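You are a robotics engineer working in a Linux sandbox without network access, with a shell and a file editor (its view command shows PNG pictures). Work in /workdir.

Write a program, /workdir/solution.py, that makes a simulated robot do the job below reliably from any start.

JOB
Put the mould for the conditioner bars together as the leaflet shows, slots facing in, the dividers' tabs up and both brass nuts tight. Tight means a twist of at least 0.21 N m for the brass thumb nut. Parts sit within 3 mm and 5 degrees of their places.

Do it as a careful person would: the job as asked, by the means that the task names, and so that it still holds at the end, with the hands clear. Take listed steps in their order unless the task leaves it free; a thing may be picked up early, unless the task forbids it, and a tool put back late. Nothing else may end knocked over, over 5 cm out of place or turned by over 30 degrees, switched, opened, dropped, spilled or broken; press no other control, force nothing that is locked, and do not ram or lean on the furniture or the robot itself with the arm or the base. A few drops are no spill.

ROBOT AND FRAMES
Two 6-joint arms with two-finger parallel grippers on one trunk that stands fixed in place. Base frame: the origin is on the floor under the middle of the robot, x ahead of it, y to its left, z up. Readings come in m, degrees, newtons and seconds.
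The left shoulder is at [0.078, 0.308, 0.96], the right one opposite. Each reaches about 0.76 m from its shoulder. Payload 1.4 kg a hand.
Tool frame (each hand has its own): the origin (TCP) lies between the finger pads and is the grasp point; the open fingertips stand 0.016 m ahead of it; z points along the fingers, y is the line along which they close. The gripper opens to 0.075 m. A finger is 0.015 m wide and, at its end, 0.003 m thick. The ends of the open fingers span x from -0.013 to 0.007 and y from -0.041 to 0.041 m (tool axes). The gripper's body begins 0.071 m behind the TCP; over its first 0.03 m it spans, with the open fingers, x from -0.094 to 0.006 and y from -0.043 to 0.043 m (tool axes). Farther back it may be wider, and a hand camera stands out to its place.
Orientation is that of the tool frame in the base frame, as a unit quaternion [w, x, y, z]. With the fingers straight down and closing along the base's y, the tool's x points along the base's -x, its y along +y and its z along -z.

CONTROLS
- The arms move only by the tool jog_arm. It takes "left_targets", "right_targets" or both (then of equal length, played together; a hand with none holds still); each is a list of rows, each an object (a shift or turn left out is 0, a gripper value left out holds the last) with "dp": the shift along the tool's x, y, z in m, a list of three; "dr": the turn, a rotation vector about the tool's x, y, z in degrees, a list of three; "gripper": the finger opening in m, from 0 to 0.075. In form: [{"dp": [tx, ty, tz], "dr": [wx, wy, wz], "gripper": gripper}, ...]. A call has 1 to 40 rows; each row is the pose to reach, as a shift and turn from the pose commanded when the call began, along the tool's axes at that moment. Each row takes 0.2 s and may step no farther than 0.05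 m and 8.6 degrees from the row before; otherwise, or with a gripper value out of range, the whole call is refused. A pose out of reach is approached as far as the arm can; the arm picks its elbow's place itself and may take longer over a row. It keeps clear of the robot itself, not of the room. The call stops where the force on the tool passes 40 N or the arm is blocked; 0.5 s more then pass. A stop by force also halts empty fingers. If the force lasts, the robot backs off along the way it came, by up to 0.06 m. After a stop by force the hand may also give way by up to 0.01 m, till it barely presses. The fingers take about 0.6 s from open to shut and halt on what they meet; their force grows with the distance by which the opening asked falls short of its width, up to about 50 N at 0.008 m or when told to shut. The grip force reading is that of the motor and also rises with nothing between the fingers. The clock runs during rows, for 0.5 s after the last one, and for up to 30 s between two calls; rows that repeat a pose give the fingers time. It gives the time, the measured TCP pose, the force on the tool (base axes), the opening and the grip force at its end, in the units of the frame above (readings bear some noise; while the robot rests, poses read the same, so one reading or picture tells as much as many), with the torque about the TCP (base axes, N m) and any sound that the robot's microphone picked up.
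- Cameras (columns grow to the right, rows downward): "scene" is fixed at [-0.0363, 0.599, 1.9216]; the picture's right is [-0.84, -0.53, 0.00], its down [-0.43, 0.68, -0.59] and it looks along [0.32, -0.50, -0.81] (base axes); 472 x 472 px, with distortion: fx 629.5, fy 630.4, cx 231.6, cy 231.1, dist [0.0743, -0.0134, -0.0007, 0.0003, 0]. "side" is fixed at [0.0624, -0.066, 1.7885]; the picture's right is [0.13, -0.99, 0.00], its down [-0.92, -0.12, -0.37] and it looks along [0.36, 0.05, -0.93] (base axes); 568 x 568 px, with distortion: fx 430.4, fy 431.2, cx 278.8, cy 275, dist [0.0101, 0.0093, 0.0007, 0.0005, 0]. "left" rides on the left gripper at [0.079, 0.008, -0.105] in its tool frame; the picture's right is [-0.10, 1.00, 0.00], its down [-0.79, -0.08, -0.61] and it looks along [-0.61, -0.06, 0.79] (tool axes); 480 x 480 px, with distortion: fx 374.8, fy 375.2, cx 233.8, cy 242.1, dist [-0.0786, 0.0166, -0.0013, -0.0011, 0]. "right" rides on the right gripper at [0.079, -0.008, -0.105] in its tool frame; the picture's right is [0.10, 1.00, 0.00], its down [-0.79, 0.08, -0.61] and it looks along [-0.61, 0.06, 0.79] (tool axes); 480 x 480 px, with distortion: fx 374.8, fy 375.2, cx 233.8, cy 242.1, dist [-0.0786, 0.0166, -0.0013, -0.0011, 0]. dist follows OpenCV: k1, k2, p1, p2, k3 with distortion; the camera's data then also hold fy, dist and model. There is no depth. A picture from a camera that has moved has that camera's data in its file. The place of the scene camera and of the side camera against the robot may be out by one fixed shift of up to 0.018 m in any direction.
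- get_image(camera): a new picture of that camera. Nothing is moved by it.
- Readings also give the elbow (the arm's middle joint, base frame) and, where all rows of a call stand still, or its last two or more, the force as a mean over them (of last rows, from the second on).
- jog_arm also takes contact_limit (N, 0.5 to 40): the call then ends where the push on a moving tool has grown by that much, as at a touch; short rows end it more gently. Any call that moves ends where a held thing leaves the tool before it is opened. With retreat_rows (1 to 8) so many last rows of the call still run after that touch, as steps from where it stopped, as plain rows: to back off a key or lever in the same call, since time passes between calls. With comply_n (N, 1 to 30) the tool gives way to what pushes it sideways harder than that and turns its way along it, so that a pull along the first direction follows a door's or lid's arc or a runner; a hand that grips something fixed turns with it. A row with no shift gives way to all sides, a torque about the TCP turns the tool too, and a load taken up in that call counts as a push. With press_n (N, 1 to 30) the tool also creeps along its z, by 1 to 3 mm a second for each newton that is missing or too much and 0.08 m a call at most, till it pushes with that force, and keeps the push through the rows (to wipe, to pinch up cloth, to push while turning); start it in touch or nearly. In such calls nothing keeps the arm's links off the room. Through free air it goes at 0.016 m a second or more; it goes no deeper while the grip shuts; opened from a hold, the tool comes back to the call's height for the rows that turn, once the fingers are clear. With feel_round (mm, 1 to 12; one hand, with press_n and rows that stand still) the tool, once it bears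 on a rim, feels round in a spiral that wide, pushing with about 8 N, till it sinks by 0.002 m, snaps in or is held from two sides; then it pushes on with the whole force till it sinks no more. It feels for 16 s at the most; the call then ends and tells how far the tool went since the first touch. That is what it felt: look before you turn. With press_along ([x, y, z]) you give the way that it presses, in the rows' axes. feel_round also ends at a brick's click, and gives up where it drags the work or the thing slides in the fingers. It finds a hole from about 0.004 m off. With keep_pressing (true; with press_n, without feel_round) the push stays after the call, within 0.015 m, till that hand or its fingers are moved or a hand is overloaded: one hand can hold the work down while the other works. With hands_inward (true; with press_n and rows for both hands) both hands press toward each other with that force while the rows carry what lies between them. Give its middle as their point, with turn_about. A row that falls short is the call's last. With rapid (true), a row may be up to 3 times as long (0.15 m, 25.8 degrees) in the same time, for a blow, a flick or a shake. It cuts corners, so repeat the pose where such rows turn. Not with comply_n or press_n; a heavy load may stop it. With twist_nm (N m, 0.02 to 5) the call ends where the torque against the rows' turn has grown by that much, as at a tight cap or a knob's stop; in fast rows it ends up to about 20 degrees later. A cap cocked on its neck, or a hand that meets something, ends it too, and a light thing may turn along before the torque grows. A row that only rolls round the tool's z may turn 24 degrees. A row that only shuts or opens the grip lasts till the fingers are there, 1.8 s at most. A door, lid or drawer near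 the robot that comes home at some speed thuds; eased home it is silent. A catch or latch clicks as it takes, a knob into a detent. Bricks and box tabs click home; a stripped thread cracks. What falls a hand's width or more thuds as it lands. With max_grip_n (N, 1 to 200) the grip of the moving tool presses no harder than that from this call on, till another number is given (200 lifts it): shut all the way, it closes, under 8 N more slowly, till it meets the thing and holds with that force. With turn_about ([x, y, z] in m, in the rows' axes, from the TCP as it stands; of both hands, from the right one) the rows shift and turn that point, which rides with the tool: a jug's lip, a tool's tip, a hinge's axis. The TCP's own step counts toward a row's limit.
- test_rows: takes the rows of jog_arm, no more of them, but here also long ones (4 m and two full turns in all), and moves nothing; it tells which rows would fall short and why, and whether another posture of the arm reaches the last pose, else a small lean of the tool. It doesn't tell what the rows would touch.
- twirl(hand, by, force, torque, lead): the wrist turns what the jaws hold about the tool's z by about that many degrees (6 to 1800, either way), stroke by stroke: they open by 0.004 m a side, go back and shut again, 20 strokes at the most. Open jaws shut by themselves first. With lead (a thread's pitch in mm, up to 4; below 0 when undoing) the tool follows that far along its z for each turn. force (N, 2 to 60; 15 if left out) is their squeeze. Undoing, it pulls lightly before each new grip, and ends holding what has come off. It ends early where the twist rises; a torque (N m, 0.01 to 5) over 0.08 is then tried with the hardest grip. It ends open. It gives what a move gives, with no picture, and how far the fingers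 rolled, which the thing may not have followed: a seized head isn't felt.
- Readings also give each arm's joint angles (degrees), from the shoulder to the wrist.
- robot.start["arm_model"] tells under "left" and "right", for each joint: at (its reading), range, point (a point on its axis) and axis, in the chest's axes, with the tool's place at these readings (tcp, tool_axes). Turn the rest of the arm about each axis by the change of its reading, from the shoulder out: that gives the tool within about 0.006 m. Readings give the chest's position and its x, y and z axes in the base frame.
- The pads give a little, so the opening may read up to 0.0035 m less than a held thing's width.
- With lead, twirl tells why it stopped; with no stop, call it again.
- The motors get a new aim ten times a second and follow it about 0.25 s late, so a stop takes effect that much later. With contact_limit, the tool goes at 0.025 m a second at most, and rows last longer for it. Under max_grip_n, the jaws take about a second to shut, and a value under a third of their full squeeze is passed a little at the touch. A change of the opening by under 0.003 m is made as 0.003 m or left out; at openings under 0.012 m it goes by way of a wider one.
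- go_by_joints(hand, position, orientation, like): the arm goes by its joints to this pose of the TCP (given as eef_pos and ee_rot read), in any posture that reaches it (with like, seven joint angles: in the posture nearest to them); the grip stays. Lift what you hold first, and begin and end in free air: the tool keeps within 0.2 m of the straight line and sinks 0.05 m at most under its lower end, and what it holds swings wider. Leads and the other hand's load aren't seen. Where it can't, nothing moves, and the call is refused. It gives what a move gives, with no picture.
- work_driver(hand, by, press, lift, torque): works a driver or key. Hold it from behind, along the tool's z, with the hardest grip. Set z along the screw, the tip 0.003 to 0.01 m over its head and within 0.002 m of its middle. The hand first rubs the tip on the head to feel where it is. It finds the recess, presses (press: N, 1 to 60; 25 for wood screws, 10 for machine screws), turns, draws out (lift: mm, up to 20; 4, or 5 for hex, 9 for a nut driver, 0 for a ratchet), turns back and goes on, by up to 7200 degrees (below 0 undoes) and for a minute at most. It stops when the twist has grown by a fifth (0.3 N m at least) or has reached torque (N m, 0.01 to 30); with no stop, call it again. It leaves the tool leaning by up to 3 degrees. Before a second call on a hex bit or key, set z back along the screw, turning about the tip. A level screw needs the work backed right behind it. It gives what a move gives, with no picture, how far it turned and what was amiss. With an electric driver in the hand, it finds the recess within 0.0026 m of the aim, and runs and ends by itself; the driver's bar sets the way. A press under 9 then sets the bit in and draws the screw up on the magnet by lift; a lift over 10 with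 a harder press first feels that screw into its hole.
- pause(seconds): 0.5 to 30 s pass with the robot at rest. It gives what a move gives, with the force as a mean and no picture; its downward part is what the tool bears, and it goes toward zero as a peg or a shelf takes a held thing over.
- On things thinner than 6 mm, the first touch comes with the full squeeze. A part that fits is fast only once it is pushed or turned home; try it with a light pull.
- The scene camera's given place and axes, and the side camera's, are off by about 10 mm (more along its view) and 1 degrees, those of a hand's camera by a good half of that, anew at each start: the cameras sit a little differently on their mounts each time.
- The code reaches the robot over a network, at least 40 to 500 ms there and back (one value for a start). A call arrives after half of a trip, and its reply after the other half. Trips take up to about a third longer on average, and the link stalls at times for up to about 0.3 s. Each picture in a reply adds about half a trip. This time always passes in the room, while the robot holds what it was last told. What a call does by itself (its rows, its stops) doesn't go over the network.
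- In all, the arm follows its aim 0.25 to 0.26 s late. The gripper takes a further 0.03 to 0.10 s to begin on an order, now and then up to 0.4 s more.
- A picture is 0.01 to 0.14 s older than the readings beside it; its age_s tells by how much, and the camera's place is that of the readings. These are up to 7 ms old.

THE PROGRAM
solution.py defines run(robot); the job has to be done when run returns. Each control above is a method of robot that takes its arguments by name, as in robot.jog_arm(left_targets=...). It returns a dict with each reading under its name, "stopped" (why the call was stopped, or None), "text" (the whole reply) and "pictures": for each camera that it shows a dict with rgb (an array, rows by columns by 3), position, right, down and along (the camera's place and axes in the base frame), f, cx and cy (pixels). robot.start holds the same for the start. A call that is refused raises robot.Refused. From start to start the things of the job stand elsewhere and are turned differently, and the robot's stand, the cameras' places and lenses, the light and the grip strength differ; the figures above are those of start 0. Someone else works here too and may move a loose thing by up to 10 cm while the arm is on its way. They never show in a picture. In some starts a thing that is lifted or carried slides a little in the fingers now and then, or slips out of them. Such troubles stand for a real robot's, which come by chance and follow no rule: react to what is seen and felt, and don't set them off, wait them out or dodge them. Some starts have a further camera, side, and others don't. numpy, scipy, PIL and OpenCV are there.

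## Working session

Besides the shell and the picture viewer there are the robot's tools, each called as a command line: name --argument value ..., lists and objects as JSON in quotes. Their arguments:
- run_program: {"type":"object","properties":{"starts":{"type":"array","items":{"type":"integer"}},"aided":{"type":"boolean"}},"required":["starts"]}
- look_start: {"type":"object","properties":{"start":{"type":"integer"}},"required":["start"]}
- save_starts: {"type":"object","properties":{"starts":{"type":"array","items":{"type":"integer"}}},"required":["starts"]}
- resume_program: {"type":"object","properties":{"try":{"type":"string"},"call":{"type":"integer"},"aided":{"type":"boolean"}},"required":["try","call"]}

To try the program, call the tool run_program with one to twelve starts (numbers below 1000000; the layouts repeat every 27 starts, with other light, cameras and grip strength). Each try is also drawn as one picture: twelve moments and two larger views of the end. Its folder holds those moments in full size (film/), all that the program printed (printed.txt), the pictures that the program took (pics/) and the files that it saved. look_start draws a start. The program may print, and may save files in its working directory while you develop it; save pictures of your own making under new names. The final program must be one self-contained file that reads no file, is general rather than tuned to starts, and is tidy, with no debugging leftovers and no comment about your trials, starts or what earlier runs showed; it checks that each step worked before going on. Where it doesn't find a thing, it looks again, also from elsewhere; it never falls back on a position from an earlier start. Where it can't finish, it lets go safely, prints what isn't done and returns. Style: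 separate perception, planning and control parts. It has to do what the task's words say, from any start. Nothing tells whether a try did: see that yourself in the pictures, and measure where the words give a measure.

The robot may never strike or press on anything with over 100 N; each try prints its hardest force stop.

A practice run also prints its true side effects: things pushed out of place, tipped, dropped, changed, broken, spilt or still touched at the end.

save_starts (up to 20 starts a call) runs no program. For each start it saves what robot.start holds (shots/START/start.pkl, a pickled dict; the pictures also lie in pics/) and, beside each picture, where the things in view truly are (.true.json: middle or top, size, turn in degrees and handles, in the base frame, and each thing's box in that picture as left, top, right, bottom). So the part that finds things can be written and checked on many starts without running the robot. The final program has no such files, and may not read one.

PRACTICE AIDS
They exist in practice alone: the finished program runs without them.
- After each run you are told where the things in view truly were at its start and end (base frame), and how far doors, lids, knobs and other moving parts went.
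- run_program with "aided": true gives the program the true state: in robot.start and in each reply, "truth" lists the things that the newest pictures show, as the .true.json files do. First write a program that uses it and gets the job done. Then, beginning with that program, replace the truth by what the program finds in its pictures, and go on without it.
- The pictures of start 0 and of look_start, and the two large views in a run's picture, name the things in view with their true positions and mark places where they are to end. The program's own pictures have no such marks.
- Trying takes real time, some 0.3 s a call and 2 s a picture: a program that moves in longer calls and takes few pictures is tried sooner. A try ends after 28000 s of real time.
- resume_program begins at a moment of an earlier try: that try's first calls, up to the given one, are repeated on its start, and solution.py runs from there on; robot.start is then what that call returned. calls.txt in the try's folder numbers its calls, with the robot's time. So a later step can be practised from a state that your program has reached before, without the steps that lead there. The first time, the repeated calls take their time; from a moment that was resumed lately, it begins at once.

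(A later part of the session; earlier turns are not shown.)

```bash
cd /workdir && ls -la . src exp && wc -l src/*.py
```

```text
.:
total 152
drwxr-xr-x  9 agent agent  4096 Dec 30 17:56 .
drwxr-xr-x 22 root  root   4096 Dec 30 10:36 ..
-rw-r--r--  1 agent agent   319 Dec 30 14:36 build.py
-rw-r--r--  1 agent agent  1461 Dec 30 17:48 dev.py
drwxr-xr-x  2 agent agent  4096 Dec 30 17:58 exp
-rw-r--r--  1 agent agent   241 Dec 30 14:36 lib.py
drwxr-xr-x  2 agent agent  4096 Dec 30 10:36 pics
drwxr-xr-x 12 agent agent  4096 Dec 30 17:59 runs
drwxr-xr-x 29 agent agent  4096 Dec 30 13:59 shots
-rw-r--r--  1 agent agent 73493 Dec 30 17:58 solution.py
drwxr-xr-x  2 agent agent  4096 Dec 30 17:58 src
drwxr-xr-x  3 agent agent  4096 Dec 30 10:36 start0
-rw-r--r--  1 agent agent   757 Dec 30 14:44 t1.py
-rw-r--r--  1 agent agent  2415 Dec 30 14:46 t2.py
-rw-r--r--  1 agent agent  1237 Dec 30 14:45 t3.py
-rw-r--r--  1 agent agent   933 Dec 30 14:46 t4.py
-rw-r--r--  1 agent agent  1630 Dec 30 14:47 t5.py
-rw-r--r--  1 agent agent  1789 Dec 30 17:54 t6.py
-rw-r--r--  1 agent agent  1034 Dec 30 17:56 t7.py
drwxr-xr-x  2 agent agent  4096 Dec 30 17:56 v

exp:
total 100
drwxr-xr-x 2 agent agent  4096 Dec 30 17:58 .
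drwxr-xr-x 9 agent agent  4096 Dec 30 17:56 ..
-rw-r--r-- 1 agent agent   312 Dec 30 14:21 B9.pkl
-rw-r--r-- 1 agent agent  2129 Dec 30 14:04 base0.py
-rw-r--r-- 1 agent agent  1155 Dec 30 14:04 e1.py
-rw-r--r-- 1 agent agent  1529 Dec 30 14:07 e2.py
-rw-r--r-- 1 agent agent   937 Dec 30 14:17 e3.py
-rw-r--r-- 1 agent agent  1925 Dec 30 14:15 fitarm.py
-rw-r--r-- 1 agent agent  5541 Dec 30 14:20 fitfinger.py
-rw-r--r-- 1 agent agent  1676 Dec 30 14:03 kin0.py
-rw-r--r-- 1 agent agent  1096 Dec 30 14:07 kin1.py
-rw-r--r-- 1 agent agent   906 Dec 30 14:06 mont.py
-rw-r--r-- 1 agent agent  3742 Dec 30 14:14 sfm.py
-rw-r--r-- 1 agent agent 28138 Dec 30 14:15 sfm9.pkl
-rw-r--r-- 1 agent agent  2310 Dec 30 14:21 tomo.py
-rw-r--r-- 1 agent agent  1192 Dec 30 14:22 tomo2.py
-rw-r--r-- 1 agent agent  1445 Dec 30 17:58 x1.py
-rw-r--r-- 1 agent agent   414 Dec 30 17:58 x_log.py

src:
total 88
drwxr-xr-x 2 agent agent  4096 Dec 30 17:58 .
drwxr-xr-x 9 agent agent  4096 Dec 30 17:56 ..
-rw-r--r-- 1 agent agent  3415 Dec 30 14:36 a_geometry.py
-rw-r--r-- 1 agent agent 13013 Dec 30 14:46 b_shapes.py
-rw-r--r-- 1 agent agent 17731 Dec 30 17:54 c_picture.py
-rw-r--r-- 1 agent agent 11940 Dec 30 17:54 d_estimate.py
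-rw-r--r-- 1 agent agent 12165 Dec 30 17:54 e_detect.py
-rw-r--r-- 1 agent agent  6557 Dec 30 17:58 f_paths.py
-rw-r--r-- 1 agent agent  6797 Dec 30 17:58 h_arm.py
  103 src/a_geometry.py
  264 src/b_shapes.py
  358 src/c_picture.py
  273 src/d_estimate.py
  245 src/e_detect.py
  135 src/f_paths.py
  146 src/h_arm.py
 1524 total
```

```bash
cd /workdir && cat src/a_geometry.py src/b_shapes.py
```

```text
"""Assembles the mould for the conditioner bars as its leaflet shows.

The file has four parts:
  models      the shapes of the parts and of the gripper, and the arm's kinematics;
  perception  fits those shapes to the hand cameras' pictures and keeps one joint
              estimate of the parts' poses and of the errors of arms and cameras;
  planning    picks a place for the base, grasps, regrasps and collision-free paths;
  control     moves the soft arms, and carries out and checks the leaflet's steps.
Lengths are in metres and angles in radians unless a name or comment says otherwise.
A pose is a 4 x 4 matrix.
"""
import itertools
from dataclasses import dataclass, field

import cv2
import numpy as np
from scipy.spatial import ConvexHull
from scipy.spatial.transform import Rotation

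MM = 1e-3
DEG = np.pi / 180
X, Y, Z = np.eye(3)
HANDS = ("left", "right")
RANDOM = np.random.default_rng(0)


# ======================================================================================
# Models: geometry
# ======================================================================================

def rot(vector):
    """Rotation matrix of a rotation vector."""
    return cv2.Rodrigues(np.asarray(vector, float))[0]


def rotvec(matrix):
    return Rotation.from_matrix(matrix[..., :3, :3]).as_rotvec()


def turns(axis, angles):
    """Rotation matrices about coordinate axis 0, 1 or 2, one for each angle."""
    angles = np.asarray(angles, float)
    i, j = (axis + 1) % 3, (axis + 2) % 3
    out = np.zeros(angles.shape + (3, 3))
    out[..., axis, axis] = 1
    out[..., i, i] = out[..., j, j] = np.cos(angles)
    out[..., j, i] = np.sin(angles)
    out[..., i, j] = -out[..., j, i]
    return out


def pose(position=(0, 0, 0), rotation=np.eye(3)):
    """Pose, or array of poses, from positions and rotation matrices."""
    position, rotation = np.asarray(position, float), np.asarray(rotation, float)
    out = np.zeros(np.broadcast_shapes(position.shape[:-1], rotation.shape[:-2]) + (4, 4))
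    out[..., :3, :3], out[..., :3, 3], out[..., 3, 3] = rotation, position, 1
    return out


def inverse(frame):
    back = np.swapaxes(frame[..., :3, :3], -1, -2)
    return pose(-(back @ frame[..., :3, 3:])[..., 0], back)


def carry(frame, points):
    """Points (n x 3) of a frame, or of each of many frames, in the frame's parent."""
    return points @ np.swapaxes(frame[..., :3, :3], -1, -2) + frame[..., None, :3, 3]


def shifted(frame, offset):
    """The pose moved by an offset along its parent's axes."""
    return pose(frame[..., :3, 3] + offset, frame[..., :3, :3])


def twisted(frame, twist):
    """The pose shifted, and turned about its origin, along its parent's axes."""
    return pose(frame[:3, 3] + twist[:3], rot(twist[3:]) @ frame[:3, :3])


def twist_between(start, end):
    """The twist that takes one pose to another."""
    return np.r_[end[:3, 3] - start[:3, 3], rotvec(end[:3, :3] @ start[:3, :3].T)]


def length(vectors):
    return np.linalg.norm(vectors, axis=-1)


def unit(vectors):
    return vectors / np.maximum(length(vectors), 1e-12)[..., None]


def skew(v):
    return np.array([[0, -v[2], v[1]], [v[2], 0, -v[0]], [-v[1], v[0], 0]])


def heading(frame):
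    """Direction of a frame's x axis, seen from above."""
    return np.arctan2(frame[1, 0], frame[0, 0])


def wrap(angle, period=2 * np.pi):
    return (angle + period / 2) % period - period / 2
# ======================================================================================
# Models: shapes of the parts and of the gripper (their tables are in millimetres)
# ======================================================================================

TABLE_Z = 0.740
BOARD_Z = 0.748

SLAB_TOP = 20.0
FLOOR_TOP = SLAB_TOP + 8.0
STUD_X, STUD_TOP = 103.0, 95.0
GROOVE_Y = 36.5
SIDE_HEIGHT = 55.0
SLOT_PITCH, WIDE_SLOT_X = 24.0, 75.5
NARROW_SLOT, WIDE_SLOT, SLOT_DEPTH = 3.6, 10.6, 4.7
BAR_THICK, LIP_DEPTH = 10.0, 9.0
COLLAR_HEIGHT, NUT_HEIGHT = 8.0, 20.0


class Solid:
    """A convex piece of a shape."""

    def __init__(self, corners_mm, material):
        self.corners = np.array(corners_mm, float) * MM
        self.material = material
        self.planes = np.unique(ConvexHull(self.corners).equations.round(7) + 0.0, axis=0)
        self.centre = (self.corners.min(0) + self.corners.max(0)) / 2
        self.radius = length(self.corners - self.centre).max()

    def depth(self, points):
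        """Signed distance to the nearest face plane; negative inside."""
        return (points @ self.planes[:, :3].T + self.planes[:, 3]).max(-1)

    def edges(self):
        """Each edge as its two ends and the normals of the faces that meet in it."""
        on_face = abs(self.corners @ self.planes[:, :3].T + self.planes[:, 3]) < 1e-6
        for i, j in itertools.combinations(range(len(self.planes)), 2):
            shared = self.corners[on_face[:, i] & on_face[:, j]]
            if len(shared) > 1:
                along = shared @ np.cross(self.planes[i, :3], self.planes[j, :3])
                yield (shared[along.argmin()], shared[along.argmax()],
                       self.planes[i, :3], self.planes[j, :3])

    def faces(self):
        """Each face as a fan of triangles."""
        return self.corners[ConvexHull(self.corners).simplices]


class Shape:
    """A union of solids, with points along its edges and on its faces.

    A hole is given as its centre, its radius and the sign of its face's normal along z.
    """

    def __init__(self, name, material, solids, holes=(), spacing=2 * MM):
        self.name, self.material, self.solids = name, material, solids
        self.corners = np.vstack([solid.corners for solid in solids])
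        self.low, self.high = self.corners.min(0), self.corners.max(0)
        self.centre = (self.low + self.high) / 2
        self.radius = length(self.corners - self.centre).max()
        rows = [row for solid in solids for row in self._edge_points(solid, spacing)]
        for centre, radius, sign in holes:
            ring = turns(2, np.arange(0, 360, 20) * DEG)
            rows.append(np.c_[(ring @ X * radius + centre) * MM, ring @ Y,
                              np.tile(sign * Z, (len(ring), 2))])
        self.points, self.tangents, self.normals_a, self.normals_b = np.split(
            np.vstack(rows), 4, axis=1)
        self.skin = self._skin_points(2 * spacing)

    def depth(self, points):
        return np.min([solid.depth(points) for solid in self.solids], axis=0)

    def _edge_points(self, solid, spacing):
        """Points on a solid's edges, without those where another solid continues it."""
        for start, end, normal_a, normal_b in solid.edges():
            count = int(length(end - start) / spacing + 0.3)
            if not count:
                continue
            points = start + np.outer((np.arange(count) + 0.5) / count, end - start)
            tangent = unit(end - start)
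            angles = (np.arange(24) + 0.37) * 15 * DEG
            ring = 0.2 * MM * (np.outer(np.cos(angles), normal_a)
                               + np.outer(np.sin(angles), np.cross(tangent, normal_a)))
            around = points[:, None] + ring
            filled = (self.depth(around) < 0).sum(1)
            alike = np.any([other.depth(around) < 0 for other in self.solids
                            if other.material == solid.material], axis=0).sum(1)
            own = (solid.depth(around) < 0).sum(1)
            keep = (filled < 24) & ((alike != 12) | (own == 12))
            yield np.c_[points, np.tile(np.r_[tangent, normal_a, normal_b], (count, 1))][keep]

    def _skin_points(self, spacing):
        """Points spread evenly over the outer faces."""
        triangles = np.vstack([solid.faces() for solid in self.solids])
        spans = triangles[:, 1:] - triangles[:, :1]
        areas = length(np.cross(spans[:, 0], spans[:, 1])) / 2
        count = int(areas.sum() / spacing ** 2) + 1
        chosen = np.searchsorted(np.cumsum(areas), (np.arange(count) + 0.5) / count * areas.sum())
        weights = np.outer(np.arange(count), [0.754877666, 0.569840291]) % 1
        weights = np.where(weights.sum(1, keepdims=True) > 1, 1 - weights, weights)
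        points = triangles[chosen, 0] + np.einsum("nk,nkd->nd", weights, spans[chosen])
        return points[self.depth(points) > -0.01 * MM]


def block(xs, ys, zs):
    return list(itertools.product(xs, ys, zs))


def disc(radius, zs, x=0.0, facets=20):
    angles = np.arange(facets) * 2 * np.pi / facets
    return [(x + radius * np.cos(a), radius * np.sin(a), z) for a in angles for z in zs]


def base_shape():
    """Origin on the table under the middle; x along the studs."""
    top = SLAB_TOP
    solids = [Solid(block((-130, 130), (-62, 62), (0, top)), "granite"),
              Solid(block((-121, 121), (-29.2, 29.2), (top, top + 5))
                    + block((-121, 121), (-27.6, 27.6), (FLOOR_TOP,)), "white")]
    for s in (-1, 1):
        solids += [
            Solid(block((-129, 129), (43.8 * s, 53 * s), (top, top + 7.7))
                  + block((-129, 129), (46 * s, 51 * s), (top + 10.8,)), "white"),
            Solid(block((121 * s, 129 * s), (-43.8, 43.8), (top, top + 7.7))
                  + block((123.3 * s, 127.3 * s), (-43.8, 43.8), (top + 10.8,)), "white"),
            Solid(disc(4, (FLOOR_TOP, STUD_TOP), STUD_X * s, 16), "steel")]
    return Shape("base", "granite", solids, spacing=3 * MM)


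def side_shape():
    """Origin under the middle; x along its length; the slots open toward +y."""
    slots = ([(-WIDE_SLOT_X, WIDE_SLOT)] + [(k * SLOT_PITCH, NARROW_SLOT) for k in range(-2, 3)]
             + [(WIDE_SLOT_X, WIDE_SLOT)])
    bounds = [-120] + [x + s * width / 2 for x, width in slots for s in (-1, 1)] + [120]
    root = 7 - SLOT_DEPTH
    solids = [Solid(block((-120, 120), (-7, root), (0, SIDE_HEIGHT)), "brown")]
    for low, high in zip(bounds[::2], bounds[1::2]):
        crown = (low + 1.2 * (low > -120), high - 1.2 * (high < 120))
        solids.append(Solid(block((low, high), (root, 7), (0, SIDE_HEIGHT - 3))
                            + block(crown, (root, 7), (SIDE_HEIGHT,)), "brown"))
    return Shape("side", "brown", solids)


def plate(half_thickness):
    faces = (-half_thickness, half_thickness)
    return block((-33.5, 33.5), faces, (2, 47)) + block((-31.5, 31.5), faces, (0,))


def wall_shape():
    """Origin under the middle; x along its width."""
    return Shape("end wall", "green", [Solid(plate(5), "green")])


def divider_shape():
    """Origin under the middle; x along its width; the tab points toward +z."""
    tab = block((-17, 17), (-1.5, 1.5), (47, 68)) + block((-14, 14), (-1.5, 1.5), (71,))
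    return Shape("divider", "pink", [Solid(plate(1.5), "pink"), Solid(tab, "pink")])


def bar_shape():
    """Origin in the hole at the underside; x along its length; the lips point down."""
    solids = [Solid(block((-52.2, 52.2), (-17, 17), (0, BAR_THICK)), "dark")]
    for s in (-1, 1):
        solids.append(Solid(block((43.9 * s, 52.2 * s), (-17, 17), (-5.5, 0))
                            + block((45.8 * s, 50.2 * s), (-17, 17), (-LIP_DEPTH,)), "dark"))
    return Shape("clamp bar", "dark", solids, [((0, 0, BAR_THICK), 4.7, 1), ((0, 0, 0), 4.7, -1)])


def nut_shape():
    """Origin under the collar; the head lies toward +z."""
    solids = [Solid(disc(14, (COLLAR_HEIGHT, NUT_HEIGHT), facets=24), "brass"),
              Solid(disc(8, (0, COLLAR_HEIGHT)), "brass")]
    return Shape("nut", "brass", solids, [((0, 0, NUT_HEIGHT), 4.1, 1), ((0, 0, 0), 4.1, -1)],
                 spacing=1.6 * MM)


BASE, SIDE, WALL = base_shape(), side_shape(), wall_shape()
DIVIDER, BAR, NUT = divider_shape(), bar_shape(), nut_shape()
HOLDER = Shape("holder", "board", [Solid(block((-30, 30), (2 * s, 7.5 * s), (0, 14)), "board")
                                   for s in (-1, 1)])

# The finger on the tool's +y side, with y counted from its gripping face.
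# Its silhouette in the hand camera runs through these corners.
FINGER_OUTLINE = np.array([(-54.54, 2.32, -39.32), (-6.21, -0.42, 15.88), (6.25, 0.11, 16.48),
                           (8.42, 1.66, 14.23), (8.55, 6.41, -13.27), (7.7, 22.7, -50.0)])
FINGER_TIP = [(6.3, 0, 16.4), (8.4, 1.7, 14.2), (-6.2, 0, 16), (-6.2, 1.7, 14.2),
              (8.5, 6.4, -13.3), (6.3, 0, -13.3), (-31.8, 0.7, -13.3), (-31.8, 3, -13.3)]
FINGER_ROOT = FINGER_TIP[4:] + [(7.4, 25, -55), (7.4, 25, -71), (6.3, 0, -71), (-68, 2, -55),
                                (-68, 2, -71), (-68, 8, -55), (-68, 8, -71)]
FINGERS = [Shape("finger", "dark", [Solid(np.array(piece) * (1, s, 1), "dark")
                                    for piece in (FINGER_TIP, FINGER_ROOT)]) for s in (-1, 1)]
PALM = Shape("palm", "dark", [Solid(block((-94, 8), (-50, 50), (-110, -63)), "dark")],
             spacing=5 * MM)


# ======================================================================================
# Models: kinematics of an arm
# ======================================================================================

JOINT_LOW = np.array([-120, -88, 15, -88, 2, -118]) * DEG
JOINT_HIGH = np.array([120, 118, 175, 88, 178, 118]) * DEG
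UPPER_ARM, FOREARM, WRIST_LINK = 0.264, np.array([0.245, 0, 0.06]), 0.074
TCP_FROM_WRIST = np.array([0.044, 0, 0.1662])
TOOL_AXES = np.array([[0, 0, 1.0], [0, 1, 0], [-1, 0, 0]])


class Kinematics:
    """One arm; the left one is the mirror image of the right one."""

    def __init__(self, hand):
        self.sign = 1.0 if hand == "right" else -1.0
        self.origin = np.array([0.06, -0.3 * self.sign, 0.96])

    def chain(self, q):
        """The tool's pose, and each joint's axis and a point on it."""
        s = self.sign
        slew = turns(2, s * q[..., 0])
        upper = slew @ turns(1, q[..., 1])
        fore = upper @ turns(1, q[..., 2] - np.pi / 2)
        link = fore @ turns(1, q[..., 3])
        hand = link @ turns(2, -s * (q[..., 4] - np.pi / 2)) @ turns(0, s * q[..., 5]) @ TOOL_AXES
        shoulder = self.origin + 0.02 * slew[..., 0]
        elbow = shoulder + UPPER_ARM * upper[..., 2]
        pitch = elbow + fore @ FOREARM
        wrist = pitch + WRIST_LINK * link[..., 0]
        axes = [s * slew[..., 2], slew[..., 1], slew[..., 1], slew[..., 1],
                -s * link[..., 2], s * hand[..., 2]]
        points = [self.origin + 0 * shoulder, shoulder, elbow, pitch, wrist, wrist]
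        return pose(wrist + hand @ TCP_FROM_WRIST, hand), np.stack(axes, -2), np.stack(points, -2)

    def tool(self, q):
        return self.chain(q)[0]

    def solve(self, tool):
        """Joint angles for a tool pose, or for each of many; the elbow's is 0 out of reach."""
        wrist = tool[..., :3, 3] - tool[..., :3, :3] @ TCP_FROM_WRIST - self.origin
        slew = np.arctan2(wrist[..., 1], wrist[..., 0])
        local = turns(2, -slew) @ tool[..., :3, :3]
        pitch = np.arctan2(-local[..., 2, 2], local[..., 0, 2])
        swing = np.arcsin(np.clip(local[..., 1, 2], -1, 1))
        x = length(wrist[..., :2]) - 0.02 - WRIST_LINK * np.cos(pitch)
        z = wrist[..., 2] + WRIST_LINK * np.sin(pitch)
        l1, l2, crank = UPPER_ARM, length(FOREARM), np.arctan2(FOREARM[2], FOREARM[0])
        cosine = (x * x + z * z - l1 * l1 - l2 * l2) / (2 * l1 * l2)
        bend = np.arccos(np.clip(cosine, -1, 1))
        shoulder = np.arctan2(x, z) - np.arctan2(l2 * np.sin(bend), l1 + l2 * np.cos(bend))
        elbow = bend + crank
        roll = turns(2, -swing) @ turns(1, -pitch) @ local
        return np.stack([self.sign * slew, shoulder, np.where(cosine < 1, elbow, 0),
                         pitch - shoulder - elbow + np.pi / 2, np.pi / 2 - self.sign * swing,
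                         self.sign * np.arctan2(roll[..., 2, 1], roll[..., 1, 1])], -1)

    def gravity_torque(self, q):
        """Rough torque of the links' weight about each joint, in N m."""
        tool, axes, points = self.chain(q)
        hand = tool[:3, 3] - tool[:3, :3] @ TCP_FROM_WRIST * (1 - 0.45)
        weights = [(1, 12.0, (points[1] + points[2]) / 2), (2, 10.0, (points[2] + points[3]) / 2),
                   (3, 5.0, points[4]), (5, 7.0, hand)]
        return np.array([sum(weight * axes[j] @ np.cross(centre - points[j], -Z)
                             for last, weight, centre in weights if j <= last) for j in range(6)])


def joint_room(q):
    """Distance to the nearest joint limit; negative outside."""
    return np.minimum(q - JOINT_LOW, JOINT_HIGH - q).min(-1)
```

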